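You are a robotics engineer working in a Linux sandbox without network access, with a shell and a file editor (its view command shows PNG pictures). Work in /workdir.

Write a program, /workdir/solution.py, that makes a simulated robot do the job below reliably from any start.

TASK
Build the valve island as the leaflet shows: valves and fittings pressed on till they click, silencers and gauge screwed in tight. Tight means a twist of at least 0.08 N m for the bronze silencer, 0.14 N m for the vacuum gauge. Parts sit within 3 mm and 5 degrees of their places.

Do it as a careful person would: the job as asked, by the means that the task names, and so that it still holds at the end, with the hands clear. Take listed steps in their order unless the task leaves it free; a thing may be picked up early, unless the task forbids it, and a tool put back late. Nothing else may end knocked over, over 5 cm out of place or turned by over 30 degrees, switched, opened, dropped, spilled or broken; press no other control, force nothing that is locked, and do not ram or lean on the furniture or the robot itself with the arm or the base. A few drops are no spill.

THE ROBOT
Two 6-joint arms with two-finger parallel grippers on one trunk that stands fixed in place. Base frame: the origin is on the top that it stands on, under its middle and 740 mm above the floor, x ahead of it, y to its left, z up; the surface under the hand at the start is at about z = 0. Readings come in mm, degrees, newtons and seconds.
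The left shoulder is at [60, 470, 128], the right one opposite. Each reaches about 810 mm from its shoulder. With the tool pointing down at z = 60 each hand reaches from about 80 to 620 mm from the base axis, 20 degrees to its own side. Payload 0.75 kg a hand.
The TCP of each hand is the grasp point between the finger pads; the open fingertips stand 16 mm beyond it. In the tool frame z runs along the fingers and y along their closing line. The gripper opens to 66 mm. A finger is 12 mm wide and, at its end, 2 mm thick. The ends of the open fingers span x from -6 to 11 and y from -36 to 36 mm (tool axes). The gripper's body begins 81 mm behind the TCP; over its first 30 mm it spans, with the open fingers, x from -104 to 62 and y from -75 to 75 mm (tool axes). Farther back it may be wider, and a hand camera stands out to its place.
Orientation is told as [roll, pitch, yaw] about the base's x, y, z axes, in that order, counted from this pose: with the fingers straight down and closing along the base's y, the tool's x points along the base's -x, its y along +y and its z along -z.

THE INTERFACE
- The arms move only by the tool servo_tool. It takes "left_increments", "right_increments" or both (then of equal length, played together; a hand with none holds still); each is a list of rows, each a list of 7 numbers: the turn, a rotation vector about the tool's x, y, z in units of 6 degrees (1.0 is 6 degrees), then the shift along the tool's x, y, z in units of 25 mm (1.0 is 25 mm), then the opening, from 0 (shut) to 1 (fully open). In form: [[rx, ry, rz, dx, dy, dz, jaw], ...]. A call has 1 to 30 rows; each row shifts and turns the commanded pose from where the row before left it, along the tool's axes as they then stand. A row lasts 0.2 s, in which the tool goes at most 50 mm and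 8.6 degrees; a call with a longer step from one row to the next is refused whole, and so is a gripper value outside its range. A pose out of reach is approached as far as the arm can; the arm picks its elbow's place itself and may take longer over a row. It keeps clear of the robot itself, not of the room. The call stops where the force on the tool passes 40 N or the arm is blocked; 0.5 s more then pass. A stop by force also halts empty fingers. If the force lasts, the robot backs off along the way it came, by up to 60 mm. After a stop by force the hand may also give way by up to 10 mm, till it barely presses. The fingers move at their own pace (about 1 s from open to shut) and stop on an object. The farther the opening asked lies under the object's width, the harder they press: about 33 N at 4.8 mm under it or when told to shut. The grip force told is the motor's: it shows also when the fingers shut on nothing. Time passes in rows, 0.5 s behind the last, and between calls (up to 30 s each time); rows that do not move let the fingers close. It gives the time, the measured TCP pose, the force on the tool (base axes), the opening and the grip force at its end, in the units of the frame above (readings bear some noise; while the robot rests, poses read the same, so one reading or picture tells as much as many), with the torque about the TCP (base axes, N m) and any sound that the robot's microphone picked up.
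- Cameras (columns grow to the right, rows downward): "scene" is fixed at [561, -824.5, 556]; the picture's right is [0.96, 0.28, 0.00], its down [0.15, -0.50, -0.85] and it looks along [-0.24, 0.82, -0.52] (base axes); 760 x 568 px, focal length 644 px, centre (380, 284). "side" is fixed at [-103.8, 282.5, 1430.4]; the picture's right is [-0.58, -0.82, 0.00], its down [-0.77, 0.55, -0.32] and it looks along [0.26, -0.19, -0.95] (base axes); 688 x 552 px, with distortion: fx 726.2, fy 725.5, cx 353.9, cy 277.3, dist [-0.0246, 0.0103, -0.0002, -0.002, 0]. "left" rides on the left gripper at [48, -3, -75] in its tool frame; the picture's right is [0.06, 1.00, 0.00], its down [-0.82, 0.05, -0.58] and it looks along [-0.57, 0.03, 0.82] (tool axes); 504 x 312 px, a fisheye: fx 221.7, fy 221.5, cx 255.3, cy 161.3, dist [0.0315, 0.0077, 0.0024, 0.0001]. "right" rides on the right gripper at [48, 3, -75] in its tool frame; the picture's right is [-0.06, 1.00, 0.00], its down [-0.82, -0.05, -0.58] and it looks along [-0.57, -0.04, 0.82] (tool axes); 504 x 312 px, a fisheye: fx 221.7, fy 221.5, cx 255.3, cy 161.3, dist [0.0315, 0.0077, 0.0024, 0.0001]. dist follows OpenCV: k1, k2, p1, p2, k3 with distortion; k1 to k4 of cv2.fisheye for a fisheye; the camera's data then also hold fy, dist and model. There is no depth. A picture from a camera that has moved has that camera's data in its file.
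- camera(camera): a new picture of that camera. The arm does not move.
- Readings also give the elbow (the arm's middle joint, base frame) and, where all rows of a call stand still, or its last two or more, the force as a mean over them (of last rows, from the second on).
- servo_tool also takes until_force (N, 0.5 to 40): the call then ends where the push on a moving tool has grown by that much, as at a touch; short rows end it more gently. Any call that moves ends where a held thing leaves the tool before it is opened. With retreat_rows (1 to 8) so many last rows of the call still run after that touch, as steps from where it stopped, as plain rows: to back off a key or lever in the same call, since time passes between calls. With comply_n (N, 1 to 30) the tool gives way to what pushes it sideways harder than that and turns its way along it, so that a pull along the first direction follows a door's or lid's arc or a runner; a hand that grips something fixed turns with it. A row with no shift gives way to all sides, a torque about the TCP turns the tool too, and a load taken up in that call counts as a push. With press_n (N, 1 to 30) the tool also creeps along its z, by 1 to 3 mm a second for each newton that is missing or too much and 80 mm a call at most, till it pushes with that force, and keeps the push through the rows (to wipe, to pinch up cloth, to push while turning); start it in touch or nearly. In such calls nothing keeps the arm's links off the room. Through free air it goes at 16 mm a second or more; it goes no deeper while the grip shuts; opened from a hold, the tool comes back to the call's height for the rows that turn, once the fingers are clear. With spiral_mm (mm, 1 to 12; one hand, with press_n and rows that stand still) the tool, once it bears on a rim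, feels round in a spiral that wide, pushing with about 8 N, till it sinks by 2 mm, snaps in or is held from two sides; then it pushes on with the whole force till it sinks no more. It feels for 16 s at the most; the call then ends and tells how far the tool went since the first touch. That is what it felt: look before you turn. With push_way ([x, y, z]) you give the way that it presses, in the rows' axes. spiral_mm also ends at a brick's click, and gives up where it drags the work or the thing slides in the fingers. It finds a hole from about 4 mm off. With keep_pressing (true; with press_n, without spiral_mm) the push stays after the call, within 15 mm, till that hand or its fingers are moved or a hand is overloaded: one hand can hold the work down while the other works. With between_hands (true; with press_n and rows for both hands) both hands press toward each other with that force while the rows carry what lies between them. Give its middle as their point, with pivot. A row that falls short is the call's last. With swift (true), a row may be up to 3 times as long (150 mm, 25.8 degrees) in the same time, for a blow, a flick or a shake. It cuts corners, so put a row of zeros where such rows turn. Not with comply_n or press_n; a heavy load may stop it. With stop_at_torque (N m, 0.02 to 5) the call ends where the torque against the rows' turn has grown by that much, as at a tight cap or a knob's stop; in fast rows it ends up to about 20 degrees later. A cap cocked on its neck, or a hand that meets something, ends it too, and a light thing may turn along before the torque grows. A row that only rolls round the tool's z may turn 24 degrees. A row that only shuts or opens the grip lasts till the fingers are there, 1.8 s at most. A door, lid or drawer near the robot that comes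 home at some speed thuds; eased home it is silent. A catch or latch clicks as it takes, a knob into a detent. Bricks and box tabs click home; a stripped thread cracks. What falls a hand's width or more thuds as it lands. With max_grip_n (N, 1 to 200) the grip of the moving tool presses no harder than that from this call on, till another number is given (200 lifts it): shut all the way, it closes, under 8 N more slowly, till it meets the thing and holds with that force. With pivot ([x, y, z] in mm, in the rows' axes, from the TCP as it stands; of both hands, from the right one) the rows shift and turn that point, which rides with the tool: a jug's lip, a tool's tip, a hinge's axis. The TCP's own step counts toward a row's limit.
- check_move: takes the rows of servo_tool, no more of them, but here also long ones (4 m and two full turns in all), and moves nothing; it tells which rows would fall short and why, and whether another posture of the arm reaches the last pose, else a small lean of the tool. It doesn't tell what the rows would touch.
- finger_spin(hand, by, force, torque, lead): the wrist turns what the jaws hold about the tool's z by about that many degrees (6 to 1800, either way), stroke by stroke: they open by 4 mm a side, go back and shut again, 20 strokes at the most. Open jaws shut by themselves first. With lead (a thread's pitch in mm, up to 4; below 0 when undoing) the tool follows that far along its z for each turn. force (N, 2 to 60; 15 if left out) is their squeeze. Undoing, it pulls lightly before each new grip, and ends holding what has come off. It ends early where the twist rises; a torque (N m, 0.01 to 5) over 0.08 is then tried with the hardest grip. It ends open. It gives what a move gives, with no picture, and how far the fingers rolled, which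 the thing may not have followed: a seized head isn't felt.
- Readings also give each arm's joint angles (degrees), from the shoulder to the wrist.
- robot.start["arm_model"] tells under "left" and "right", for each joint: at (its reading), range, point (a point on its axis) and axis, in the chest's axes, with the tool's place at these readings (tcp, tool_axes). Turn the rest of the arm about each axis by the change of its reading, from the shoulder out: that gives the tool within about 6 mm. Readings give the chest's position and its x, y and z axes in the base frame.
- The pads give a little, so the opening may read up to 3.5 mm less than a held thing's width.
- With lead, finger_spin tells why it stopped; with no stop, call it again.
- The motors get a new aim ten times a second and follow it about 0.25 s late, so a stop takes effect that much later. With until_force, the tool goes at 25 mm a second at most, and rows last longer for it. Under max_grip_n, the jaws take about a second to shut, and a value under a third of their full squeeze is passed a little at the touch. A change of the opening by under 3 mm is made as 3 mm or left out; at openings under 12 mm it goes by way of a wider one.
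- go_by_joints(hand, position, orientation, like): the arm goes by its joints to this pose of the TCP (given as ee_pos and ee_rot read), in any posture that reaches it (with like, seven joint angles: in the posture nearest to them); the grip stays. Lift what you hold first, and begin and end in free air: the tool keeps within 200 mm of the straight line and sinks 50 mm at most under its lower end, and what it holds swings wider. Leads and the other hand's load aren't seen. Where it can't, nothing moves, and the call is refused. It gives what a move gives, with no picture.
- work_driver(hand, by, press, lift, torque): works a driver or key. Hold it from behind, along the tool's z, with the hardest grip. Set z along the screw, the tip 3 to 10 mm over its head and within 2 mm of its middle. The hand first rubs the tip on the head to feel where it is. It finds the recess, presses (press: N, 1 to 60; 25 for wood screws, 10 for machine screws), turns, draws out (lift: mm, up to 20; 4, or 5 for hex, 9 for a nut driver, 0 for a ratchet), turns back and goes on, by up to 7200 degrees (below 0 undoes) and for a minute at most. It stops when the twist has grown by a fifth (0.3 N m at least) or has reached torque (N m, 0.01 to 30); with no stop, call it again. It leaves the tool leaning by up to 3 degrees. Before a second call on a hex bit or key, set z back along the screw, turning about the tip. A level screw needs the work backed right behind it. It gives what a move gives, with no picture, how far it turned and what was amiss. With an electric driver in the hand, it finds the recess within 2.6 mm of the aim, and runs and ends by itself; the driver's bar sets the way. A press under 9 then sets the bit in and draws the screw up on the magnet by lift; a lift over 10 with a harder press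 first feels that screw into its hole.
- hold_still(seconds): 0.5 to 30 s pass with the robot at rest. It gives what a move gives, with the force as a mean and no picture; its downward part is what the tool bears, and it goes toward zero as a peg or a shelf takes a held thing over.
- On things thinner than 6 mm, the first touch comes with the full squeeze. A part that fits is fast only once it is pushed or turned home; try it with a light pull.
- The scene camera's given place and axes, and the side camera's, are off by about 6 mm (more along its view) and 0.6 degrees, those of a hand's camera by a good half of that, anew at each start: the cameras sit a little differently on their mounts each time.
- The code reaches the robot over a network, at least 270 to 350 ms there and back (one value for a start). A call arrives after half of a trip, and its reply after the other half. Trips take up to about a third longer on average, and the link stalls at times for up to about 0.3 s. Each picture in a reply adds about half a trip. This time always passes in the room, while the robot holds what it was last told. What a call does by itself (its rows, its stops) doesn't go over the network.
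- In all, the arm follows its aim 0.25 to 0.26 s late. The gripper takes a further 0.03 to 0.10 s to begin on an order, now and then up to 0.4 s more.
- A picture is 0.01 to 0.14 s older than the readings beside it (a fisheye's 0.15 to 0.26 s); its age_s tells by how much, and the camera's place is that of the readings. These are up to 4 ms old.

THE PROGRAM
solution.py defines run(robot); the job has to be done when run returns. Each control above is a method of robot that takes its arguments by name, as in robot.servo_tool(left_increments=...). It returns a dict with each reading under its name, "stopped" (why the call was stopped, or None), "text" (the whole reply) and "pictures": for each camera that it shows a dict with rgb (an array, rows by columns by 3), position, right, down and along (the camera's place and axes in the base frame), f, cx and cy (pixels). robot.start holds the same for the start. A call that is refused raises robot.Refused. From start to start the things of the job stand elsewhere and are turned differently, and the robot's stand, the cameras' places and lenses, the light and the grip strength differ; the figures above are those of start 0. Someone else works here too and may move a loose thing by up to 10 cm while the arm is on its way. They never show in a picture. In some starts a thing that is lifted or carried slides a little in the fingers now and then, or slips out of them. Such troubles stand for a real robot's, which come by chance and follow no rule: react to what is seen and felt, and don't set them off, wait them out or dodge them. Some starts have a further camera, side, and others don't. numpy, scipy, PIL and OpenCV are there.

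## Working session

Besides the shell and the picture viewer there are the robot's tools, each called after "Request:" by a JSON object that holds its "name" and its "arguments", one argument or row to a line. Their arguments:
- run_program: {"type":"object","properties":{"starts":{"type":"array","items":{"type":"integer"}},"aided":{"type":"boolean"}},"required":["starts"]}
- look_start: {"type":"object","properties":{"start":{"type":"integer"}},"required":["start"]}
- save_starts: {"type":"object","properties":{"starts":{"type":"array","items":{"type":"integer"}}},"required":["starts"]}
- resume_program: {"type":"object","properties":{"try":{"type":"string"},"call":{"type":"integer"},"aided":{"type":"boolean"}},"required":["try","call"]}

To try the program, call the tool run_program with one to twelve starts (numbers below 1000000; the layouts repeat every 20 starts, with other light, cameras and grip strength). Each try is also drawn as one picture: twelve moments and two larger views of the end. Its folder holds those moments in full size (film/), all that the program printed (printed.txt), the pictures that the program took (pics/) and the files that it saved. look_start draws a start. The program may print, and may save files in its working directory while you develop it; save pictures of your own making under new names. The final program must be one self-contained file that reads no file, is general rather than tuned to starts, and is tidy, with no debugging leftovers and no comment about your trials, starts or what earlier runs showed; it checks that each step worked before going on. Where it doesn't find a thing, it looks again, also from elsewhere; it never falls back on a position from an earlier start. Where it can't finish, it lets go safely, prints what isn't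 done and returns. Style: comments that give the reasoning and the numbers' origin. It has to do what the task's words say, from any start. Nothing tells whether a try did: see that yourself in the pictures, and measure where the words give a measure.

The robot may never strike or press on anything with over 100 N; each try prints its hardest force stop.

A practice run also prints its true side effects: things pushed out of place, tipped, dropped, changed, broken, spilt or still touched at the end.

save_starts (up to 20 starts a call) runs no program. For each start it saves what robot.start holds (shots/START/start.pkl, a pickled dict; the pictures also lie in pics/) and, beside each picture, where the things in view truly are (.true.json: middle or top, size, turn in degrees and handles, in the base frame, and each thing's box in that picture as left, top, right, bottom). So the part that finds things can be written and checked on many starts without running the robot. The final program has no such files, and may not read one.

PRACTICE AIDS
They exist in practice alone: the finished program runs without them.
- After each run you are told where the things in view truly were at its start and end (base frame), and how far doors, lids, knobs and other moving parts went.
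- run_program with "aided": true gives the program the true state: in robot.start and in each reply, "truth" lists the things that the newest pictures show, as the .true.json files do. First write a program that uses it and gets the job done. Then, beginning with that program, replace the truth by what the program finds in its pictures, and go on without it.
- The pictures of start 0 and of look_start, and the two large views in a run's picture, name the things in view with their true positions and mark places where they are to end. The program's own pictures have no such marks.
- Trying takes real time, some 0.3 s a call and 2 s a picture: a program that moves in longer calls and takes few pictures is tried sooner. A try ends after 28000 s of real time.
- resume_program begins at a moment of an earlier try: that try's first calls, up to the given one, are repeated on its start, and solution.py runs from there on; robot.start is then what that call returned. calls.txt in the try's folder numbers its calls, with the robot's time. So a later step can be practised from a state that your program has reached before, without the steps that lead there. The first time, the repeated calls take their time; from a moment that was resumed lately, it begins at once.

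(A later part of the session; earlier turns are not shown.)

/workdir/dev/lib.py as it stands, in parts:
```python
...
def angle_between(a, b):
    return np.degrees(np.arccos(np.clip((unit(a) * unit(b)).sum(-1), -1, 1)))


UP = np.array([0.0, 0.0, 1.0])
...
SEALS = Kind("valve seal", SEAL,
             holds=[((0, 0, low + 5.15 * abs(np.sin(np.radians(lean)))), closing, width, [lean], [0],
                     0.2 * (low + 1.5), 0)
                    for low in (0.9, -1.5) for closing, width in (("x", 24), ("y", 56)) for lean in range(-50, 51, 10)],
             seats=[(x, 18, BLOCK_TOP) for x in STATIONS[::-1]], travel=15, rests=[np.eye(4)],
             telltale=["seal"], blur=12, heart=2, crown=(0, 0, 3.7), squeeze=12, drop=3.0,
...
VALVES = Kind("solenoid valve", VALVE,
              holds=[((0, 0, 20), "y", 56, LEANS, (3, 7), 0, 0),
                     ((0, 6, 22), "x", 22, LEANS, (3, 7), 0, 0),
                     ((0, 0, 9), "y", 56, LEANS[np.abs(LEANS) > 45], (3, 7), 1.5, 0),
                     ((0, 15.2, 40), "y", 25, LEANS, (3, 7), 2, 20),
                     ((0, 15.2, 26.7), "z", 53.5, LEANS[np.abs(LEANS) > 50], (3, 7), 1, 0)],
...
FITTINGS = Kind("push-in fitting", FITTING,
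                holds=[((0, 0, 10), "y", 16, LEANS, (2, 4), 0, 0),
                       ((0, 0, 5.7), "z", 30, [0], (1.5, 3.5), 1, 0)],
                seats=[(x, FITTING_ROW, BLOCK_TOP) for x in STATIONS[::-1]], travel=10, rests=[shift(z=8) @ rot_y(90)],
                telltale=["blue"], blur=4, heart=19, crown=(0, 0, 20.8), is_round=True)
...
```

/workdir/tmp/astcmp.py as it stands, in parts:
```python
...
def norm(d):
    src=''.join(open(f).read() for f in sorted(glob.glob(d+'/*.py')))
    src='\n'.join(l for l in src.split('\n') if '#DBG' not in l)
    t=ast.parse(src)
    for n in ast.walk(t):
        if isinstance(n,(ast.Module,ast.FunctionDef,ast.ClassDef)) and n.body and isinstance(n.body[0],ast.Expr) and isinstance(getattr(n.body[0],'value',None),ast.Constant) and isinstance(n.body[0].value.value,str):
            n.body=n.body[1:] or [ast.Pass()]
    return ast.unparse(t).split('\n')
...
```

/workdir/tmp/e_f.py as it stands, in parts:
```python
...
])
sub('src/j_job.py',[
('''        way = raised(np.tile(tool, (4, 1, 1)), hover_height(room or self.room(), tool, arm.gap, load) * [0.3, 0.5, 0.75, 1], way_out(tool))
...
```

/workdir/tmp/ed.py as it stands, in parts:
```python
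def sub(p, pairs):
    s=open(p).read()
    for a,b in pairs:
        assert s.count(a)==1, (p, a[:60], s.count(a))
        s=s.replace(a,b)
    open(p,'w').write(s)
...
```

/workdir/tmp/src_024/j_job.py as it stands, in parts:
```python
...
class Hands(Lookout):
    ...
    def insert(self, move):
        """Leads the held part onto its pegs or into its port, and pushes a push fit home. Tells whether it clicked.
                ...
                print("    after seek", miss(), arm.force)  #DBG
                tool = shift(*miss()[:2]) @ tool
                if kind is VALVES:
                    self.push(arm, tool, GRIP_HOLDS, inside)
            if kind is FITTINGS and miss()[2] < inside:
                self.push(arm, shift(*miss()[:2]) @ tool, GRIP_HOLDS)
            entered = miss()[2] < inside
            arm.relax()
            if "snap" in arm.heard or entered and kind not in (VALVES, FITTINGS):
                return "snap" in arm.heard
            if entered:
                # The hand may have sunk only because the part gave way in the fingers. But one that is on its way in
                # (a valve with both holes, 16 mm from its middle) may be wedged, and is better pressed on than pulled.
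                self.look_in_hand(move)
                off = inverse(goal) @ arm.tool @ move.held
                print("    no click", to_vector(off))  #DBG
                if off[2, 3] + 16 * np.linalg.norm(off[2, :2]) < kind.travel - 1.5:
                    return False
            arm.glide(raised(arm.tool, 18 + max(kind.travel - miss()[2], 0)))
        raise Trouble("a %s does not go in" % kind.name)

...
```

```bash
cd /workdir && ./build.sh && cmp solution.py tmp/solution_024.py && cat src/a_head.py && grep -v '#DBG' src/i_look.py
```

```text
"""Builds the valve island with two arms: seals, valves, fittings, silencers and gauge, in the leaflet's order.

The arms' readings are off by more than the parts' play, so the arms are first calibrated on pictures of the manifold
block. All things are then found by fitting their shapes to the hand cameras' pictures. A part is measured where it
lies, again in the hand and once more on its seat; one that lies badly is first put down on the bench and gripped anew.
Push fits are pressed till they click, and threads are turned till the wrist reads well over the twist that is asked.
After any trouble the hands are emptied, the place is looked at anew and the step is planned afresh.
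"""
import re
from functools import lru_cache

import cv2
import numpy as np
from scipy.ndimage import maximum_filter
from scipy.optimize import least_squares
from scipy.spatial import ConvexHull
from scipy.spatial.transform import Rotation

cv2.setNumThreads(1)


class Trouble(Exception):
    """A step did not work out; the caller looks again and plans anew."""


# A fit or a plan that breaks down on odd data is met like any other trouble.
SETBACKS = (Trouble, ArithmeticError, LookupError, RuntimeError, ValueError, cv2.error)


# ---------------------------------------------------------------- poses (4 x 4, mm and degrees)

def shift(x=0.0, y=0.0, z=0.0):
    pose = np.eye(4)
    pose[:3, 3] = x, y, z
    return pose


def _turn(i, j, degrees):
    c, s = np.cos(np.radians(degrees)), np.sin(np.radians(degrees))
    pose = np.eye(4)
    pose[i, i], pose[i, j], pose[j, i], pose[j, j] = c, -s, s, c
    return pose


def rot_x(degrees):
    return _turn(1, 2, degrees)


def rot_y(degrees):
    return _turn(2, 0, degrees)


def rot_z(degrees):
    return _turn(0, 1, degrees)


def make_pose(axes, place):
    pose = np.eye(4)
    pose[:3, :3], pose[:3, 3] = axes, place
    return pose


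def inverse(pose):
    return make_pose(pose[:3, :3].T, -pose[:3, :3].T @ pose[:3, 3])


def apply(pose, points):
    return np.asarray(points, float) @ pose[:3, :3].T + pose[:3, 3]


def from_vector(six):
    """Pose from a shift and a rotation vector."""
    return make_pose(Rotation.from_rotvec(six[3:], degrees=True).as_matrix(), six[:3])


def to_vector(pose):
    return np.r_[pose[:3, 3], Rotation.from_matrix(pose[:3, :3]).as_rotvec(degrees=True)]


def turned(pose, degrees):
    """The pose turned on the spot, about the vertical."""
    return make_pose(rot_z(degrees)[:3, :3] @ pose[:3, :3], pose[:3, 3])


def raised(poses, heights, way=(0, 0, 1)):
    poses = np.array(poses)
    poses[..., :3, 3] += np.asarray(heights, float)[..., None] * way
    return poses


def between(a, b, share):
    return a @ from_vector(to_vector(inverse(a) @ b) * share)


def heading(vector):
    return np.degrees(np.arctan2(vector[1], vector[0]))


def unit(vector):
    return vector / (np.linalg.norm(vector, axis=-1, keepdims=True) + 1e-12)


def angle_between(a, b):
    return np.degrees(np.arccos(np.clip((unit(a) * unit(b)).sum(-1), -1, 1)))


UP = np.array([0.0, 0.0, 1.0])
FINGERS_DOWN = rot_y(180)       # the tool's pose that the readings' angles are counted from


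# ---------------------------------------------------------------- looking round

class Part:
    def __init__(self, kind, pose):
        self.kind, self.pose = kind, pose
        self.views = []         # close pictures of it as it lies now
        self.seat = None        # the number of the seat that it is on
        self.fast = False       # whether it is pressed home or screwed tight
        self.clicked = False    # whether its click has been heard
        self.pressed = 0        # how often it has been pressed from above
        self.turned = 0         # by how many degrees it has been screwed in
        self.checked = False    # whether it has been seen in its place since

    @property
    def middle(self):
        return apply(self.pose, self.kind.middle)

    def overlaps(self, kind, pose):
        """Whether another part at pose would take up some of this one's space, more than by merely touching it."""
        return self.kind.shape.inside(apply(inverse(self.pose) @ pose, kind.skin), 1.5).any(0).mean() > 0.3


def bodies_of(solids, pose):
    return [apply(pose, solid.corners) for solid in solids if not solid.flat]


def grid(xs, ys, step, z=0.0):
    return np.stack(np.meshgrid(np.arange(xs[0], xs[1] + 1, step), np.arange(ys[0], ys[1] + 1, step), z, indexing="ij"),
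                    -1).reshape(-1, 3)


def level(pose):
    """The nearest pose that stands flat on the bench."""
    return shift(*pose[:2, 3]) @ rot_z(heading(pose[:3, 0]))


def distance(points, point):
    """As seen from above."""
    return np.linalg.norm((np.asarray(points) - point)[..., :2], axis=-1)


# The post between the arms, and their feet.
ROBOT = [slabs((0, -200, 100, -70, 70), (900, -200, 100, -70, 70))] + [
    rod(radius, 0, top, "black", 60, y, 12).corners for y in (-470, 470) for radius, top in ((112, 25), (82, 170))]


def walls(ahead, left):
    """The bench stands in a corner. No wall can be nearer than the left arm's foot."""
    left = max(left, 580)
    return [slabs((0, ahead, 840, -1000, 1000), (900, ahead, 840, -1000, 1000)),
            slabs((0, -200, 840, left, 1000), (900, -200, 840, left, 1000))]


class Lookout:
    """Keeps track of what stands where, and takes the cameras round to find out."""

    def __init__(self, robot):
        self.arms = [Arm(robot, "left"), Arm(robot, "right")]
        self.parts, self.furniture, self.sightings = [], {}, {}
        self.block, self.leaflet, self.walls = None, [], []
        self.unseen = 130.0     # how high things may stand where they have not been seen: a height, or a map of heights

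    def room(self, without=None, parts=None):
        bodies = ROBOT + self.walls + self.leaflet + ([] if self.block is None else bodies_of(BLOCK.solids, self.block))
        for name, pose in self.furniture.items():
            bodies += bodies_of(FURNITURE[name][0].solids + FURNITURE[name][1], pose)
        for part in self.parts if parts is None else parts:
            bodies += [] if part is without else bodies_of(part.kind.shape.solids, part.pose)
        return Room(self.unseen, bodies)

    def blockers(self, point, without=None):
        """The shapes, with their poses, that may hide something near a point."""
        return ([(part.kind.shape, part.pose) for part in self.parts
                 if part is not without and distance(part.middle, point) < 130]
                + [(FURNITURE[name][0], pose) for name, pose in self.furniture.items()
                   if distance(pose[:3, 3], point) < 260])

    def park(self, arm, room):
        """Takes an arm ahead of its own shoulder, where it is out of the other one's way."""
        q = arm.joints_for(shift(280, -SIGN[arm.side] * 440, 230) @ FINGERS_DOWN)
        if np.abs(arm.q - q).max() > 10:
            room.travel(arm, q, FULL_GAP)

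    def take_turn(self, arm, room):
        self.park(self.arms[arm is self.arms[0]], room)

    def look_at(self, targets, count, distances=(105, 140), arm=None, taken=(), gaps=(FULL_GAP,)):
        """New pictures, so that with those taken each of the targets is seen from count sides."""
        room, targets = self.room(), np.reshape(targets, (-1, 3))
        # Of two arms that are about as near, the one that is at work already looks.
        for arm in [arm] if arm else sorted(self.arms, key=lambda arm: distance(targets.mean(0), shoulder_of(arm.side))
                                            + 0.3 * distance(targets.mean(0), arm.tool[:3, 3])):
            views = []
            for number, q in enumerate(room.viewpoints(arm, targets, count, distances, taken)):
                self.take_turn(arm, room)
                room.travel(arm, q, gaps[number % len(gaps)])
                views.append(arm.look())
            if views:
                break
        return views

    def look_closely(self, point, count):
        """Pictures of a point from count sides. Where the arms can't get near enough, they look from farther off."""
        views = self.look_at(point, count)
        return views if len(views) > 1 else views + self.look_at(point, count, (150, 220), taken=views)

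    # ---- the first look round

    def survey(self):
        """Calibrates the arms and finds all that is on the bench."""
        views = self.find_block()
        self.leaflet = [self.find_leaflet(views)]
        self.unseen = 130.0
        views += self.look_over_bench(views)
        for arm in self.arms:
            arm.grey = tray_grey([view for view in views if view.arm is arm])
        for name in FURNITURE:
            guess = shift(360, self.block[1, 3] + FURNITURE[name][2]) @ rot_z(-90)
            self.find_furniture(name, views, guess, (60, 60, 14))
        self.walls, self.unseen = self.find_walls(views), 0.0
        self.spot_parts(views, self.bench(4))
        self.sightings = {}

    def bench(self, step):
        """Places all over the bench, as far as the arms reach."""
        return grid((140, 700), self.block[1, 3] + np.array([-540, 540]), step)

    def look_over_bench(self, taken=()):
        views, places = [], self.bench(40) + [10, 0, 15]
        places = places[(places[:, 0] < 680) & (Room(0, ROBOT + self.leaflet).height(places) < 1)]
        for arm in self.arms[::-1]:
            own_side = places[SIGN[arm.side] * (self.block[1, 3] - places[:, 1]) > 0]
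            views += self.look_at(own_side, 3, (190, 250), arm, taken)
        return views

    def sight_block(self, views, spans):
        """Looks for the block in each picture that has not shown it yet, and calibrates the arms on all sightings."""
        guess = shift(390, 0) @ rot_z(-90) if self.block is None else self.block
        for view in views:
            view.update()
            # A camera that is not calibrated yet sees the bench as sloping, by up to 6 degrees.
            for slope in () if view in self.sightings else (np.eye(4), rot_x(4), rot_x(-4), rot_y(4), rot_y(-4)):
                pose, share, covariance = sweep([view], BLOCK, guess @ slope, spans, (15, 15, 15, 6, 6, 6))
                if share > 0.64:
                    self.sightings[view] = inverse(view.camera) @ pose, covariance
                    self.block = pose if self.block is None else self.block
                    break
        while self.sightings:
            self.block, misses = calibrate(self.arms, self.sightings, self.block)
            if misses.max() < 3:
                break
            del self.sightings[list(self.sightings)[misses.argmax()]]

    def find_block(self):
        """Finds the block and calibrates both arms on it, first from far and then from near. Returns the pictures."""
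        anywhere = (150, 250, 30)
        self.sight_block([arm.look() for arm in self.arms], anywhere)
        for arm in self.arms:
            arm.resync()
        for arm in self.arms:
            if self.block is None:
                self.sight_block(self.look_at(grid((330, 430), (-150, 150), 100), 2, (300, 350), arm), anywhere)
        if self.block is None:
            raise Trouble("the manifold block is not to be seen")
        # Beside the block lie only parts, 62 mm high at the most. Behind it, the leaflet leans somewhere. Till they are
        # seen, the walls are taken to be some 50 mm nearer than the bench's size lets expect.
        x, y = self.block[:2, 3]
        self.unseen = np.where((np.abs(Room.places() - [x, y, 0]) < [150, 330, 1]).all(-1), 65, self.unseen)
        self.leaflet = [slabs((0, x + 85, 840, y - 260, y + 260), (270, x + 240, 840, y - 260, y + 260))]
        self.walls = walls(690, y + 610)
        ends = apply(self.block, [[-130, 0, BLOCK_TOP], [0, 0, BLOCK_TOP], [130, 0, BLOCK_TOP]])
        for arm in self.arms:
            views = []
            for targets, count, distances in ((ends, 2, (240, 300)), (ends[1], 9, (140, 220)), (ends, 8, (160, 260))):
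                if sum(view.arm is arm for view in self.sightings) < 9:
                    # Where the fingers show at two openings tells where the camera sits.
                    views += self.look_at(targets, count, distances, arm, gaps=(FULL_GAP, 40))
                    arm.finger_mount = find_mount(views)
                    self.sight_block(views, (40, 40, 8) if count == 2 else (20, 20, 4))
            if sum(view.arm is arm for view in self.sightings) < 6:
                raise Trouble("the %s arm can't be calibrated" % arm.side)
        for view in self.sightings:
            view.update()
        return list(self.sightings)

    def find_leaflet(self, views):
        """The leaflet and its stand as one body. If it is not made out, the body takes in all where it may be."""
        guess = shift(*self.block[:3, 3] + [150, 0, 0]) @ LEAFLET_LEAN
        for _ in range(2):
            best = sorted(views, key=lambda view: -len(view.outline(LEAFLET, guess)[0]))[:8]
            pose, share, _ = sweep(best, LEAFLET, guess, (70, 80, 12), (8, 8, 8, 2, 2, 4))
            if share > 0.65:
                board = apply(pose, slabs((2, -214, 214, -4, 305)))
                return np.vstack([board, board * [1, 1, 0], board[board[:, 2] > 100] * [1, 1, 0] + [60, 0, 0]])
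            views = views + self.look_at(apply(guess, [[-200, 30, 30], [200, 30, 30]]), 2, (250, 330))
        return self.leaflet[0]

    def find_furniture(self, name, views, guess, spans):
        """Finds a tray or the tote within spans of a guess. If the pictures don't show it, more are taken."""
        shape = FURNITURE[name][0]
        for attempt in range(3):
            pose, share, _ = sweep(best_views(views, shape, guess), shape, guess, spans, (8, 8, 1, 0.3, 0.3, 3))
            if share > 0.48 - 0.05 * attempt:
                self.furniture[name] = level(pose)
                return
            views = views + self.look_at(apply(guess, grid((-80, 80), (-100, 100), 80)), 3, (220, 300))
            spans = 120, 120, 30
        raise Trouble("the %s is not to be seen" % name)

    def find_walls(self, views):
        """The walls, 20 mm inside of where the bench's wood is seen to reach."""
        y, extents = self.block[1, 3], []
        ahead, left = grid((690, 900), (y - 500, y + 500), 10), grid((530, 690), (y + 610, y + 900), 10)
        for axis, places in enumerate((ahead, left)):
            wood = np.sort(places[colour_votes(["wood"], 3, places, views, self.leaflet) > 0.5, axis])
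            extents.append(max([places[0, axis], *wood[:-4] - 20]))
        return walls(*extents)

    # ---- the parts

    def missing(self, kind):
        return len(kind.seats) - sum(part.kind is kind for part in self.parts)

    def spot_parts(self, views, cells, on_block=False):
        """Seeks the missing parts over some cells of the bench, in pictures already taken."""
        bare = self.room(parts=[])
        # The block, the tote, the hoses and the like have the parts' colours, too.
        known = ROBOT[1:] + self.leaflet + ([] if on_block else bodies_of(BLOCK.solids[:2], self.block))
        for name in ("tote", "hose tray"):
            known += bodies_of(FURNITURE[name][0].solids + FURNITURE[name][1], self.furniture[name])
        for kind in filter(self.missing, KINDS):
            free = cells[self.room().height(cells) < (50 if on_block else 24)]
            points = np.vstack([free + np.outer(bare.floor(free) + height, UP) for height in (6, 12, 22)])
            spotted = [body for part in self.parts for body in bodies_of(part.kind.shape.solids, part.pose)]
            votes = colour_votes(kind.telltale, kind.blur, points, views, known + spotted)
            fits = []
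            for _ in range(self.missing(kind) + 6):
                if sum(merit > 0.72 for merit, _ in fits) >= self.missing(kind) or votes.max(initial=0) < 0.1:
                    break
                seed = points[votes.argmax()]
                votes[distance(points, seed) < 2.2 * kind.blur + 4] = 0
                near = bare.showing(views, seed, 4)
                if len(near) > 1:
                    pose, merit = search(kind, seed, near, bare.floor(seed))
                    if not any(other.overlaps(kind, pose) and best > merit - 0.1 for best, other in fits):
                        fits.append((merit, Part(kind, pose)))
            for merit, found in sorted(fits, key=lambda fit: -fit[0]):
                taken = any(part.overlaps(kind, found.pose) for part in self.parts)
                if self.missing(kind) and merit > 0.55 and not taken:
                    self.parts.append(found)

    def measure(self, part, views, guess=None):
        """A part's pose in pictures, if it is about where it was or where it is guessed, and the merit of that fit."""
        kind, blockers, guess = part.kind, self.blockers(part.middle, part), part.pose if guess is None else guess
        about, spread = shift(*kind.middle), np.array([4, 4, 4, 10, 10, 10.0])
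        fits = [refine(kind, guess, views, (3, 3, 3, 6, 6, 12), about, blockers)]
        if fits[0][1] < 0.7:
            guesses = jostle(np.tile(guess, (1000, 1, 1)), spread, about)
            fits.append(locate(kind, guesses, views, spread, about, blockers))
        if fits[-1][1] < 0.7:
            heart = (guess @ kind.heart)[:3, 3]
            fits.append(search(kind, heart, views, self.room(parts=[]).floor(heart), blockers))
        pose, merit = fits[0]
        for other, other_merit in fits[1:]:
            taken = any(each.overlaps(kind, other) for each in self.parts if each is not part)
            if other_merit > merit + 0.05 and not taken:
                pose, merit = other, other_merit
        return pose, merit

    def examine(self, part):
        """Measures a loose part in close pictures, and with it what is near."""
        views = self.look_closely(part.middle, 3)
        pose, merit = self.measure(part, views)
        if merit < 0.55:
            raise Trouble("a %s is not where it was" % part.kind.name)
        part.pose, part.views = pose, views
        # The calibration errs by a millimetre or two from place to place, but alike for things that lie together.
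        for name, pose in self.furniture.items():
            about = shift(*apply(inverse(pose), part.middle)[:2])
            if (np.abs(about[:2, 3]) < FURNITURE[name][0].solids[0].outline.max(0) + 45).all():
                pose, share, _ = fit_edges(views, FURNITURE[name][0], pose, (2, 2, 1.5, 0.3, 0.3, 0.5), about=about,
                                           blockers=[(each.kind.shape, each.pose) for each in self.parts
                                                     if distance(each.middle, part.middle) < 130])
                if share > 0.5:
                    self.furniture[name] = level(pose)
        for other in self.parts:
            if other is not part and other.seat is None and distance(other.middle, part.middle) < 80:
                near = self.room(parts=[part]).showing(views, other.middle, 3)
                if len(near) > 1:
                    pose, merit = self.measure(other, near)
                    if merit > 0.65:
                        other.pose = pose

    def local_block(self, views, point, hidden_by=()):
        """The block's pose as pictures show it round a point on it. A push may have slid it by some millimetres."""
        about = inverse(self.block) @ shift(*point)
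        blockers = [*hidden_by, *((part.kind.shape, part.pose) for part in self.parts if part.seat is not None)]
        spread = 1.2, 1.2, 0.5, 0.2, 0.2, 0.3       # what is left of the calibration's error
        block, share, _ = fit_edges(views, BLOCK, self.block, spread, about=about, blockers=blockers)
        if share < 0.6:
            other, other_share, _ = sweep(views, BLOCK, self.block, (10, 10, 2), (4, 4, 0.5, 0.2, 0.2, 2), blockers)
            if other_share > max(share + 0.12, 0.5):
                block, share = other, other_share
        if share < 0.4:
            raise Trouble("the manifold block is not where it was")
        if share > 0.5 and distance((block @ about)[:3, 3], point) > 2.5:
            self.move_block(block)
        return block

    def move_block(self, pose):
        """Notes a new place of the block; what is on it has gone along."""
        if distance(apply(pose, BLOCK.points), apply(self.block, BLOCK.points)).max() > 2.5:
            for part in self.parts:
                if part.seat is not None:
                    part.pose = level(pose) @ inverse(self.block) @ part.pose
            self.block = level(pose)

    def review(self, centre, radius):
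        """Looks anew at all that lies within radius of a place, since something there is not as it was."""
        self.unseen = np.where(distance(Room.places(), centre) < radius + 60, 100, 0)
        try:
            if radius > 400:
                views = self.look_over_bench()
            else:
                places = self.bench(50)
                places = places[distance(places, centre) < radius]
                places = places[Room(0, ROBOT + self.leaflet).height(places) < 1]
                views = self.look_at(np.vstack([places, centre * [1, 1, 0]]) + [0, 0, 15], 3, (180, 240))
            for name, pose in self.furniture.items():
                shape = FURNITURE[name][0]
                if (distance(pose[:3, 3], centre) < radius + 60
                        and fit_edges(best_views(views, shape, pose), shape, pose, (2, 2, 1, 0.3, 0.3, 1))[1] < 0.45):
                    self.find_furniture(name, views, pose, (110, 110, 30))
            if distance(self.block[:3, 3], centre) < radius + 100:
                self.follow_block(views)
        finally:
            self.unseen = 0.0
        bare = self.room(parts=[])
        for part in [part for part in self.parts if part.seat is None and distance(part.middle, centre) < radius]:
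            near = bare.showing(views, part.middle, 4)
            part.views = []
            if len(near) > 1:
                part.pose, merit = self.measure(part, near)
                if merit < 0.55:
                    self.parts.remove(part)
        cells = self.bench(4)
        for on_block in (False, True):
            self.spot_parts(views, cells[distance(cells, centre) < radius + 40], on_block)

    def follow_block(self, views):
        """Finds the block again, in case it has been moved."""
        def fit(spans, riders=()):
            best = best_views(views, BLOCK, self.block)
            return sweep(best, BLOCK, self.block, spans, (8, 8, 1, 0.3, 0.3, 3), riders)[:2]

        pose, share = fit((5, 5, 2), [(part.kind.shape, part.pose) for part in self.parts if part.seat is not None])
        if share < 0.45:
            pose, share = max((pose, share), fit((110, 110, 30)), key=lambda found: found[1])
        if share > 0.35:
            self.move_block(pose)
```

```bash
cd /workdir && cat > tmp/e_h.py <<'EOF'
import sys
sys.path.insert(0,'tmp')
from ed import sub
sub('src/j_job.py',[("""            if "snap" in arm.heard or entered and kind not in (VALVES, FITTINGS):
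                return "snap" in arm.heard
            if entered:
                # The hand may have sunk only because the part gave way in the fingers. But one that is on its way in
                # (a valve with both holes, 16 mm from its middle) may be wedged, and is better pressed on than pulled.
""","""            if "snap" in arm.heard or entered and kind is SEALS:
                return "snap" in arm.heard
            if entered:
                # The hand may have sunk only because the part gave way in the fingers. A screwed part is not pushed
                # hard enough to slide; it would have to swivel, by 25 degrees or more. A push fit that is on its way in
                # (a valve with both holes, 16 mm from its middle) may be wedged, and is better pressed on than pulled.
"""),
("""                if off[2, 3] + 16 * np.linalg.norm(off[2, :2]) < kind.travel - 1.5:
                    return False
""","""                lean = angle_between(off[:3, 2], UP)
                if lean < 18 if kind.twist else off[2, 3] + 16 * np.sin(np.radians(lean)) < kind.travel - 1.5:
                    return False
""")])
EOF
python3 tmp/e_h.py && sed -n 144,162p src/j_job.py && ./build.sh dev/dbg.py dev/e22.py && cat dev/e22.py && awk 'length>120' src/j_job.py | grep -v DBG; cp -r src tmp/src_025
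```

```text
            entered = miss()[2] < inside
            arm.relax()
            if "snap" in arm.heard or entered and kind is SEALS:
                return "snap" in arm.heard
            if entered:
                # The hand may have sunk only because the part gave way in the fingers. A screwed part is not pushed
                # hard enough to slide; it would have to swivel, by 25 degrees or more. A push fit that is on its way in
                # (a valve with both holes, 16 mm from its middle) may be wedged, and is better pressed on than pulled.
                self.look_in_hand(move)
                off = inverse(goal) @ arm.tool @ move.held
                print("    no click", to_vector(off))  #DBG
                lean = angle_between(off[:3, 2], UP)
                if lean < 18 if kind.twist else off[2, 3] + 16 * np.sin(np.radians(lean)) < kind.travel - 1.5:
                    return False
            arm.glide(raised(arm.tool, 18 + max(kind.travel - miss()[2], 0)))
        raise Trouble("a %s does not go in" % kind.name)

    def push(self, arm, tool, most, rim=np.inf):
        """Pushes down toward a tool pose, harder and harder, till there is a click or the push reads most newtons.
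CAP[0]=3600
def _true(name):
    old=getattr(Job,name)
    def new(self, part, *a):
        try: old(self, part, *a)
        finally:
            t=truth_of(None, part.kind.name, part.middle)
            if t: print('    TRUE', name, t['centre'], 'tilt', t.get('tilt',0))
    setattr(Job,name,new)
_true('glance'); _true('inspect')
```

Request:
{"name": "run_program", "arguments": {
  "starts": [81,82,83,84,85,86,87,88,89,90],
  "aided": true
}}

```text
start 81: the program ran to its end; ended at 2480 s after 1297 calls; force stops 0; side effects: none; picture: runs/025_start81/film.png
truly, at the start (base frame, mm): manifold block middle [417.0, 74.0, 25.0], turned -91.0 degrees; valve seal middle [414.0, 491.0, 18.0], turned -87.0 degrees; valve seal middle [418.0, 435.0, 18.0], turned -87.0 degrees; valve seal middle [421.0, 379.0, 18.0], turned -87.0 degrees; valve seal middle [425.0, 323.0, 18.0], turned -87.0 degrees; solenoid valve middle [487.0, -238.0, 19.0], turned 62.0 degrees; push-in fitting middle [239.0, 319.0, 16.0], turned 80.0 degrees; solenoid valve middle [532.0, -348.0, 14.0], turned -17.0 degrees; push-in fitting middle [275.0, 422.0, 16.0], turned 30.0 degrees; solenoid valve middle [240.0, -346.0, 19.0], turned -90.0 degrees; push-in fitting middle [278.0, 488.0, 16.0], turned 9.0 degrees; solenoid valve middle [492.0, -167.0, 19.0], turned 2.0 degrees; push-in fitting middle [354.0, 333.0, 16.0], turned -163.0 degrees; bronze silencer middle [289.0, -214.0, 18.0], turned -17.0 degrees; bronze silencer middle [214.0, -184.0, 10.0], turned 166.0 degrees; vacuum gauge middle [417.0, -322.0, 29.0], turned 1.0 degrees
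truly, at the end (base frame, mm): manifold block middle [417.0, 73.0, 25.0], turned -91.0 degrees; valve seal middle [436.0, 139.0, 37.0], turned -91.0 degrees; valve seal middle [434.0, 7.0, 37.0], turned -92.0 degrees; valve seal middle [435.0, 95.0, 37.0], turned -91.0 degrees; valve seal middle [434.0, 51.0, 37.0], turned -91.0 degrees; solenoid valve middle [437.0, 139.0, 66.0], turned -91.0 degrees; push-in fitting middle [382.0, 96.0, 41.0], turned -154.0 degrees; solenoid valve middle [435.0, 51.0, 66.0], turned -91.0 degrees; push-in fitting middle [383.0, 140.0, 41.0], turned 145.0 degrees; solenoid valve middle [434.0, 7.0, 66.0], turned -91.0 degrees; push-in fitting middle [381.0, 52.0, 41.0], turned 150.0 degrees; solenoid valve middle [436.0, 95.0, 66.0], turned -91.0 degrees; push-in fitting middle [380.0, 8.0, 41.0], turned -168.0 degrees; bronze silencer middle [392.0, 196.0, 50.0], turned -11.0 degrees; bronze silencer middle [448.0, 195.0, 50.0], turned 104.0 degrees; vacuum gauge middle [414.0, -49.0, 48.0], turned -52.0 degrees

start 82: the program ran to its end; ended at 2076 s after 1120 calls; force stops 0; side effects: none; picture: runs/025_start82/film.png
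truly, at the start (base frame, mm): manifold block middle [359.0, -10.0, 25.0], turned -79.0 degrees; valve seal middle [430.0, 383.0, 18.0], turned -90.0 degrees; valve seal middle [430.0, 327.0, 18.0], turned -90.0 degrees; valve seal middle [430.0, 271.0, 18.0], turned -90.0 degrees; valve seal middle [430.0, 215.0, 18.0], turned -90.0 degrees; solenoid valve middle [392.0, -239.0, 19.0], turned -169.0 degrees; push-in fitting middle [542.0, 329.0, 8.0], turned 153.0 degrees; solenoid valve middle [244.0, -316.0, 19.0], turned 125.0 degrees; push-in fitting middle [225.0, 144.0, 8.0], turned 157.0 degrees; solenoid valve middle [363.0, -365.0, 19.0], turned -101.0 degrees; push-in fitting middle [289.0, 449.0, 8.0], turned -69.0 degrees; solenoid valve middle [537.0, -341.0, 11.0], turned -106.0 degrees; push-in fitting middle [347.0, 391.0, 16.0], turned -64.0 degrees; bronze silencer middle [226.0, -433.0, 10.0], turned 12.0 degrees; bronze silencer middle [331.0, -455.0, 10.0], turned -86.0 degrees; vacuum gauge middle [274.0, -368.0, 29.0], turned -100.0 degrees
truly, at the end (base frame, mm): manifold block middle [359.0, -10.0, 25.0], turned -79.0 degrees; valve seal middle [364.0, 58.0, 37.0], turned -80.0 degrees; valve seal middle [373.0, 16.0, 37.0], turned -79.0 degrees; valve seal middle [389.0, -71.0, 37.0], turned -80.0 degrees; valve seal middle [381.0, -28.0, 37.0], turned 101.0 degrees; solenoid valve middle [381.0, -28.0, 66.0], turned -79.0 degrees; push-in fitting middle [336.0, -82.0, 41.0], turned -112.0 degrees; solenoid valve middle [364.0, 58.0, 66.0], turned -79.0 degrees; push-in fitting middle [319.0, 5.0, 41.0], turned 156.0 degrees; solenoid valve middle [372.0, 15.0, 66.0], turned -79.0 degrees; push-in fitting middle [311.0, 48.0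, 41.0], turned 48.0 degrees; solenoid valve middle [389.0, -72.0, 66.0], turned -79.0 degrees; push-in fitting middle [328.0, -38.0, 41.0], turned -174.0 degrees; bronze silencer middle [308.0, 105.0, 50.0], turned -158.0 degrees; bronze silencer middle [363.0, 115.0, 50.0], turned -64.0 degrees; vacuum gauge middle [382.0, -130.0, 48.0], turned -108.0 degrees

start 83: the program ran to its end; ended at 2357 s after 1232 calls; force stops 0; side effects: none; picture: runs/025_start83/film.png
truly, at the start (base frame, mm): manifold block middle [367.0, -7.0, 25.0], turned -84.0 degrees; valve seal middle [430.0, 383.0, 18.0], turned -90.0 degrees; valve seal middle [430.0, 327.0, 18.0], turned -90.0 degrees; valve seal middle [430.0, 271.0, 18.0], turned -90.0 degrees; valve seal middle [430.0, 215.0, 18.0], turned -90.0 degrees; solenoid valve middle [218.0, -358.0, 17.0], turned -179.0 degrees; push-in fitting middle [338.0, 201.0, 16.0], turned 96.0 degrees; solenoid valve middle [430.0, -350.0, 19.0], turned 46.0 degrees; push-in fitting middle [248.0, 171.0, 10.0], turned -114.0 degrees; solenoid valve middle [515.0, -327.0, 15.0], turned 1.0 degrees; push-in fitting middle [295.0, 447.0, 8.0], turned 80.0 degrees; solenoid valve middle [214.0, -263.0, 17.0], turned -179.0 degrees; push-in fitting middle [236.0, 443.0, 8.0], turned -49.0 degrees; bronze silencer middle [376.0, -431.0, 18.0], turned 85.0 degrees; bronze silencer middle [425.0, -232.0, 18.0], turned -23.0 degrees; vacuum gauge middle [520.0, -422.0, 21.0], turned -136.0 degrees
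truly, at the end (base frame, mm): manifold block middle [367.0, -7.0, 25.0], turned -84.0 degrees; valve seal middle [383.0, 17.0, 37.0], turned -85.0 degrees; valve seal middle [378.0, 61.0, 37.0], turned -83.0 degrees; valve seal middle [393.0, -70.0, 37.0], turned -83.0 degrees; valve seal middle [388.0, -27.0, 37.0], turned -83.0 degrees; solenoid valve middle [393.0, -70.0, 66.0], turned -83.0 degrees; push-in fitting middle [334.0, -33.0, 41.0], turned 171.0 degrees; solenoid valve middle [383.0, 17.0, 66.0], turned -83.0 degrees; push-in fitting middle [339.0, -76.0, 41.0], turned 177.0 degrees; solenoid valve middle [378.0, 61.0, 66.0], turned -83.0 degrees; push-in fitting middle [324.0, 55.0, 41.0], turned 4.0 degrees; solenoid valve middle [388.0, -27.0, 66.0], turned -84.0 degrees; push-in fitting middle [329.0, 11.0, 41.0], turned 52.0 degrees; bronze silencer middle [326.0, 111.0, 50.0], turned 146.0 degrees; bronze silencer middle [381.0, 118.0, 50.0], turned 111.0 degrees; vacuum gauge middle [381.0, -128.0, 48.0], turned -130.0 degrees

start 84: the program ran to its end; ended at 2202 s after 1143 calls; force stops 0; side effects: none; picture: runs/025_start84/film.png
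truly, at the start (base frame, mm): manifold block middle [403.0, -11.0, 25.0], turned -90.0 degrees; valve seal middle [427.0, 383.0, 18.0], turned -95.0 degrees; valve seal middle [421.0, 327.0, 18.0], turned -95.0 degrees; valve seal middle [416.0, 272.0, 18.0], turned -95.0 degrees; valve seal middle [411.0, 216.0, 18.0], turned -95.0 degrees; solenoid valve middle [486.0, -416.0, 17.0], turned 0.0 degrees; push-in fitting middle [478.0, 374.0, 16.0], turned 120.0 degrees; solenoid valve middle [249.0, -248.0, 19.0], turned 5.0 degrees; push-in fitting middle [228.0, 131.0, 8.0], turned -69.0 degrees; solenoid valve middle [396.0, -411.0, 19.0], turned -90.0 degrees; push-in fitting middle [226.0, 203.0, 16.0], turned -48.0 degrees; solenoid valve middle [379.0, -242.0, 19.0], turned 61.0 degrees; push-in fitting middle [473.0, 228.0, 16.0], turned 156.0 degrees; bronze silencer middle [231.0, -357.0, 18.0], turned 111.0 degrees; bronze silencer middle [235.0, -304.0, 18.0], turned -108.0 degrees; vacuum gauge middle [314.0, -372.0, 29.0], turned -56.0 degrees
truly, at the end (base frame, mm): manifold block middle [403.0, -11.0, 25.0], turned -90.0 degrees; valve seal middle [422.0, 55.0, 37.0], turned -90.0 degrees; valve seal middle [421.0, -77.0, 37.0], turned 89.0 degrees; valve seal middle [422.0, 11.0, 37.0], turned -90.0 degrees; valve seal middle [421.0, -32.0, 37.0], turned -90.0 degrees; solenoid valve middle [421.0, -77.0, 66.0], turned -90.0 degrees; push-in fitting middle [367.0, -76.0, 41.0], turned 130.0 degrees; solenoid valve middle [422.0, 55.0, 66.0], turned -90.0 degrees; push-in fitting middle [368.0, 56.0, 41.0], turned -164.0 degrees; solenoid valve middle [421.0, -33.0, 66.0], turned -91.0 degrees; push-in fitting middle [367.0, 12.0, 41.0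], turned -174.0 degrees; solenoid valve middle [421.0, 11.0, 66.0], turned -90.0 degrees; push-in fitting middle [367.0, -32.0, 41.0], turned 167.0 degrees; bronze silencer middle [376.0, 112.0, 50.0], turned 107.0 degrees; bronze silencer middle [432.0, 111.0, 50.0], turned 111.0 degrees; vacuum gauge middle [402.0, -133.0, 48.0], turned -16.0 degrees

start 85: the program ran to its end; ended at 2360 s after 1257 calls; force stops 0; side effects: none; picture: runs/025_start85/film.png
truly, at the start (base frame, mm): manifold block middle [390.0, -12.0, 25.0], turned -90.0 degrees; valve seal middle [430.0, 383.0, 18.0], turned -90.0 degrees; valve seal middle [430.0, 327.0, 18.0], turned -90.0 degrees; valve seal middle [430.0, 271.0, 18.0], turned -90.0 degrees; valve seal middle [430.0, 215.0, 18.0], turned -90.0 degrees; solenoid valve middle [213.0, -320.0, 18.0], turned -175.0 degrees; push-in fitting middle [420.0, 441.0, 8.0], turned 95.0 degrees; solenoid valve middle [488.0, -282.0, 16.0], turned 5.0 degrees; push-in fitting middle [454.0, 157.0, 8.0], turned -83.0 degrees; solenoid valve middle [521.0, -362.0, 14.0], turned -1.0 degrees; push-in fitting middle [482.0, 58.0, 8.0], turned 162.0 degrees; solenoid valve middle [375.0, -275.0, 19.0], turned -3.0 degrees; push-in fitting middle [518.0, 263.0, 8.0], turned 60.0 degrees; bronze silencer middle [226.0, -264.0, 18.0], turned 51.0 degrees; bronze silencer middle [215.0, -423.0, 10.0], turned 11.0 degrees; vacuum gauge middle [499.0, -425.0, 21.0], turned 103.0 degrees
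truly, at the end (base frame, mm): manifold block middle [390.0, -12.0, 25.0], turned -90.0 degrees; valve seal middle [408.0, 53.0, 37.0], turned -91.0 degrees; valve seal middle [407.0, -78.0, 37.0], turned 90.0 degrees; valve seal middle [408.0, -34.0, 37.0], turned -90.0 degrees; valve seal middle [409.0, 10.0, 37.0], turned -91.0 degrees; solenoid valve middle [408.0, -78.0, 66.0], turned -90.0 degrees; push-in fitting middle [354.0, -78.0, 41.0], turned 174.0 degrees; solenoid valve middle [408.0, 10.0, 66.0], turned -90.0 degrees; push-in fitting middle [354.0, -34.0, 41.0], turned -66.0 degrees; solenoid valve middle [408.0, -34.0, 66.0], turned -90.0 degrees; push-in fitting middle [354.0, 54.0, 41.0], turned -155.0 degrees; solenoid valve middle [408.0, 54.0, 66.0], turned -89.0 degrees; push-in fitting middle [354.0, 10.0, 41.0], turned -162.0 degrees; bronze silencer middle [418.0, 110.0, 50.0], turned 104.0 degrees; bronze silencer middle [362.0, 110.0, 50.0], turned 118.0 degrees; vacuum gauge middle [390.0, -134.0, 48.0], turned 94.0 degrees

start 86: the program ran to its end; ended at 2364 s after 1269 calls; force stops 0; side effects: none; picture: runs/025_start86/film.png
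truly, at the start (base frame, mm): manifold block middle [401.0, -15.0, 25.0], turned -91.0 degrees; valve seal middle [427.0, 392.0, 18.0], turned -92.0 degrees; valve seal middle [425.0, 336.0, 18.0], turned -92.0 degrees; valve seal middle [424.0, 280.0, 18.0], turned -92.0 degrees; valve seal middle [422.0, 224.0, 18.0], turned -92.0 degrees; solenoid valve middle [346.0, -366.0, 19.0], turned 86.0 degrees; push-in fitting middle [508.0, 399.0, 8.0], turned 21.0 degrees; solenoid valve middle [450.0, -305.0, 19.0], turned 73.0 degrees; push-in fitting middle [477.0, 273.0, 16.0], turned 115.0 degrees; solenoid valve middle [595.0, -359.0, 11.0], turned 77.0 degrees; push-in fitting middle [221.0, 354.0, 8.0], turned -177.0 degrees; solenoid valve middle [202.0, -335.0, 15.0], turned 176.0 degrees; push-in fitting middle [477.0, 181.0, 14.0], turned -70.0 degrees; bronze silencer middle [237.0, -283.0, 18.0], turned -49.0 degrees; bronze silencer middle [346.0, -466.0, 10.0], turned -71.0 degrees; vacuum gauge middle [324.0, -218.0, 29.0], turned 101.0 degrees
truly, at the end (base frame, mm): manifold block middle [401.0, -15.0, 25.0], turned -90.0 degrees; valve seal middle [419.0, 51.0, 37.0], turned -91.0 degrees; valve seal middle [419.0, -82.0, 37.0], turned 90.0 degrees; valve seal middle [419.0, 7.0, 37.0], turned -90.0 degrees; valve seal middle [419.0, -37.0, 37.0], turned -91.0 degrees; solenoid valve middle [419.0, 6.0, 66.0], turned -90.0 degrees; push-in fitting middle [365.0, 7.0, 41.0], turned 146.0 degrees; solenoid valve middle [419.0, 50.0, 66.0], turned -90.0 degrees; push-in fitting middle [364.0, -81.0, 41.0], turned -176.0 degrees; solenoid valve middle [419.0, -38.0, 66.0], turned -90.0 degrees; push-in fitting middle [365.0, 51.0, 41.0],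 turned 100.0 degrees; solenoid valve middle [418.0, -82.0, 66.0], turned -90.0 degrees; push-in fitting middle [365.0, -37.0, 41.0], turned 152.0 degrees; bronze silencer middle [430.0, 106.0, 50.0], turned -28.0 degrees; bronze silencer middle [374.0, 107.0, 50.0], turned -104.0 degrees; vacuum gauge middle [400.0, -137.0, 48.0], turned 106.0 degrees

start 87: the program ran to its end; ended at 2111 s after 1101 calls; force stops 0; side effects: none; picture: runs/025_start87/film.png
truly, at the start (base frame, mm): manifold block middle [390.0, 88.0, 25.0], turned -90.0 degrees; valve seal middle [422.0, 482.0, 18.0], turned -91.0 degrees; valve seal middle [421.0, 426.0, 18.0], turned -91.0 degrees; valve seal middle [420.0, 370.0, 18.0], turned -91.0 degrees; valve seal middle [419.0, 314.0, 18.0], turned -91.0 degrees; solenoid valve middle [239.0, -190.0, 19.0], turned -180.0 degrees; push-in fitting middle [261.0, 336.0, 16.0], turned 47.0 degrees; solenoid valve middle [455.0, -235.0, 19.0], turned -10.0 degrees; push-in fitting middle [318.0, 284.0, 16.0], turned 89.0 degrees; solenoid valve middle [615.0, -197.0, 11.0], turned -40.0 degrees; push-in fitting middle [430.0, 534.0, 9.0], turned 83.0 degrees; solenoid valve middle [292.0, -121.0, 19.0], turned 121.0 degrees; push-in fitting middle [541.0, 325.0, 8.0], turned -35.0 degrees; bronze silencer middle [470.0, -102.0, 18.0], turned -12.0 degrees; bronze silencer middle [418.0, -142.0, 18.0], turned 136.0 degrees; vacuum gauge middle [280.0, -325.0, 29.0], turned 21.0 degrees
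truly, at the end (base frame, mm): manifold block middle [390.0, 88.0, 25.0], turned -90.0 degrees; valve seal middle [408.0, 66.0, 37.0], turned -90.0 degrees; valve seal middle [407.0, 154.0, 37.0], turned -90.0 degrees; valve seal middle [408.0, 22.0, 37.0], turned -92.0 degrees; valve seal middle [408.0, 110.0, 37.0], turned -90.0 degrees; solenoid valve middle [408.0, 66.0, 66.0], turned -90.0 degrees; push-in fitting middle [354.0, 66.0, 41.0], turned 177.0 degrees; solenoid valve middle [408.0, 110.0, 66.0], turned -90.0 degrees; push-in fitting middle [354.0, 110.0, 41.0], turned -178.0 degrees; solenoid valve middle [408.0, 22.0, 66.0], turned -90.0 degrees; push-in fitting middle [354.0, 22.0, 41.0], turned 163.0 degrees; solenoid valve middle [408.0, 154.0, 66.0], turned -90.0 degrees; push-in fitting middle [354.0, 154.0, 41.0], turned 153.0 degrees; bronze silencer middle [362.0, 210.0, 50.0], turned 155.0 degrees; bronze silencer middle [418.0, 210.0, 50.0], turned -44.0 degrees; vacuum gauge middle [390.0, -34.0, 48.0], turned 41.0 degrees

start 88: the program ran to its end; ended at 2327 s after 1218 calls; force stops 0; side effects: none; picture: runs/025_start88/film.png
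truly, at the start (base frame, mm): manifold block middle [390.0, 48.0, 25.0], turned -95.0 degrees; valve seal middle [430.0, 433.0, 18.0], turned -90.0 degrees; valve seal middle [430.0, 377.0, 18.0], turned -90.0 degrees; valve seal middle [430.0, 321.0, 18.0], turned -90.0 degrees; valve seal middle [430.0, 265.0, 18.0], turned -90.0 degrees; solenoid valve middle [349.0, -165.0, 19.0], turned 124.0 degrees; push-in fitting middle [370.0, 443.0, 16.0], turned -89.0 degrees; solenoid valve middle [466.0, -384.0, 19.0], turned -98.0 degrees; push-in fitting middle [251.0, 244.0, 16.0], turned 123.0 degrees; solenoid valve middle [251.0, -191.0, 19.0], turned 103.0 degrees; push-in fitting middle [269.0, 381.0, 16.0], turned 53.0 degrees; solenoid valve middle [250.0, -308.0, 19.0], turned 137.0 degrees; push-in fitting middle [327.0, 449.0, 16.0], turned -42.0 degrees; bronze silencer middle [422.0, -296.0, 18.0], turned -52.0 degrees; bronze silencer middle [409.0, -351.0, 18.0], turned 113.0 degrees; vacuum gauge middle [231.0, -388.0, 21.0], turned -88.0 degrees
truly, at the end (base frame, mm): manifold block middle [390.0, 48.0, 25.0], turned -95.0 degrees; valve seal middle [413.0, 112.0, 37.0], turned -94.0 degrees; valve seal middle [402.0, -20.0, 37.0], turned -94.0 degrees; valve seal middle [410.0, 68.0, 37.0], turned -95.0 degrees; valve seal middle [406.0, 24.0, 37.0], turned -94.0 degrees; solenoid valve middle [402.0, -20.0, 66.0], turned -94.0 degrees; push-in fitting middle [352.0, 29.0, 41.0], turned -161.0 degrees; solenoid valve middle [409.0, 68.0, 66.0], turned -94.0 degrees; push-in fitting middle [356.0, 72.0, 41.0], turned 178.0 degrees; solenoid valve middle [413.0, 112.0, 66.0], turned -93.0 degrees; push-in fitting middle [348.0, -15.0,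 41.0], turned -171.0 degrees; solenoid valve middle [406.0, 24.0, 66.0], turned -93.0 degrees; push-in fitting middle [359.0, 116.0, 41.0], turned 179.0 degrees; bronze silencer middle [371.0, 171.0, 50.0], turned 129.0 degrees; bronze silencer middle [427.0, 167.0, 50.0], turned -19.0 degrees; vacuum gauge middle [380.0, -74.0, 48.0], turned -125.0 degrees

start 89: the program ran to its end; ended at 2459 s after 1251 calls; force stops 0; side effects: none; picture: runs/025_start89/film.png
truly, at the start (base frame, mm): manifold block middle [368.0, 100.0, 25.0], turned -89.0 degrees; valve seal middle [430.0, 483.0, 18.0], turned -90.0 degrees; valve seal middle [430.0, 427.0, 18.0], turned -90.0 degrees; valve seal middle [430.0, 371.0, 18.0], turned -90.0 degrees; valve seal middle [430.0, 315.0, 18.0], turned -90.0 degrees; solenoid valve middle [412.0, -115.0, 19.0], turned -3.0 degrees; push-in fitting middle [403.0, 541.0, 8.0], turned -145.0 degrees; solenoid valve middle [414.0, -194.0, 35.0], turned -90.0 degrees; push-in fitting middle [232.0, 322.0, 10.0], turned -174.0 degrees; solenoid valve middle [203.0, -240.0, 16.0], turned 180.0 degrees; push-in fitting middle [276.0, 410.0, 16.0], turned 144.0 degrees; solenoid valve middle [427.0, -336.0, 19.0], turned -64.0 degrees; push-in fitting middle [484.0, 156.0, 8.0], turned 59.0 degrees; bronze silencer middle [492.0, -206.0, 16.0], turned 127.0 degrees; bronze silencer middle [504.0, -339.0, 10.0], turned -49.0 degrees; vacuum gauge middle [283.0, -137.0, 29.0], turned -131.0 degrees
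truly, at the end (base frame, mm): manifold block middle [368.0, 100.0, 25.0], turned -89.0 degrees; valve seal middle [384.0, 166.0, 37.0], turned -89.0 degrees; valve seal middle [386.0, 122.0, 37.0], turned -89.0 degrees; valve seal middle [388.0, 34.0, 37.0], turned -89.0 degrees; valve seal middle [386.0, 78.0, 37.0], turned -89.0 degrees; solenoid valve middle [385.0, 122.0, 66.0], turned -89.0 degrees; push-in fitting middle [330.0, 165.0, 41.0], turned 162.0 degrees; solenoid valve middle [384.0, 166.0, 66.0], turned -90.0 degrees; push-in fitting middle [332.0, 77.0, 41.0], turned 159.0 degrees; solenoid valve middle [386.0, 78.0, 66.0], turned -87.0 degrees; push-in fitting middle [333.0, 33.0, 41.0], turned -168.0 degrees; solenoid valve middle [387.0, 34.0, 66.0], turned -89.0 degrees; push-in fitting middle [331.0, 121.0, 41.0], turned -177.0 degrees; bronze silencer middle [393.0, 223.0, 50.0], turned -43.0 degrees; bronze silencer middle [337.0, 221.0, 50.0], turned 144.0 degrees; vacuum gauge middle [370.0, -22.0, 48.0], turned -168.0 degrees

start 90: the program ran to its end; ended at 2117 s after 1109 calls; force stops 0; side effects: none; picture: runs/025_start90/film.png
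truly, at the start (base frame, mm): manifold block middle [376.0, 35.0, 25.0], turned -81.0 degrees; valve seal middle [430.0, 433.0, 18.0], turned -90.0 degrees; valve seal middle [430.0, 377.0, 18.0], turned -90.0 degrees; valve seal middle [430.0, 321.0, 18.0], turned -90.0 degrees; valve seal middle [430.0, 265.0, 18.0], turned -90.0 degrees; solenoid valve middle [250.0, -250.0, 19.0], turned 71.0 degrees; push-in fitting middle [261.0, 269.0, 16.0], turned 147.0 degrees; solenoid valve middle [485.0, -284.0, 19.0], turned -78.0 degrees; push-in fitting middle [354.0, 487.0, 8.0], turned -163.0 degrees; solenoid valve middle [222.0, -333.0, 16.0], turned -178.0 degrees; push-in fitting middle [346.0, 421.0, 16.0], turned 43.0 degrees; solenoid valve middle [524.0, -317.0, 16.0], turned -35.0 degrees; push-in fitting middle [249.0, 427.0, 16.0], turned -141.0 degrees; bronze silencer middle [511.0, -367.0, 10.0], turned -162.0 degrees; bronze silencer middle [331.0, -185.0, 18.0], turned -115.0 degrees; vacuum gauge middle [342.0, -382.0, 29.0], turned -48.0 degrees
truly, at the end (base frame, mm): manifold block middle [375.0, 35.0, 25.0], turned -81.0 degrees; valve seal middle [397.0, 16.0, 37.0], turned -81.0 degrees; valve seal middle [390.0, 60.0, 37.0], turned -81.0 degrees; valve seal middle [383.0, 103.0, 37.0], turned -81.0 degrees; valve seal middle [404.0, -27.0, 37.0], turned -80.0 degrees; solenoid valve middle [383.0, 103.0, 66.0], turned -80.0 degrees; push-in fitting middle [343.0, 7.0, 41.0], turned -178.0 degrees; solenoid valve middle [390.0, 59.0, 66.0], turned -80.0 degrees; push-in fitting middle [329.0, 94.0, 41.0], turned 141.0 degrees; solenoid valve middle [404.0, -28.0, 66.0], turned -81.0 degrees; push-in fitting middle [336.0, 51.0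, 41.0], turned -178.0 degrees; solenoid valve middle [397.0, 16.0, 66.0], turned -81.0 degrees; push-in fitting middle [350.0, -36.0, 41.0], turned -153.0 degrees; bronze silencer middle [384.0, 160.0, 50.0], turned 117.0 degrees; bronze silencer middle [328.0, 151.0, 50.0], turned 114.0 degrees; vacuum gauge middle [395.0, -85.0, 48.0], turned -75.0 degrees
```

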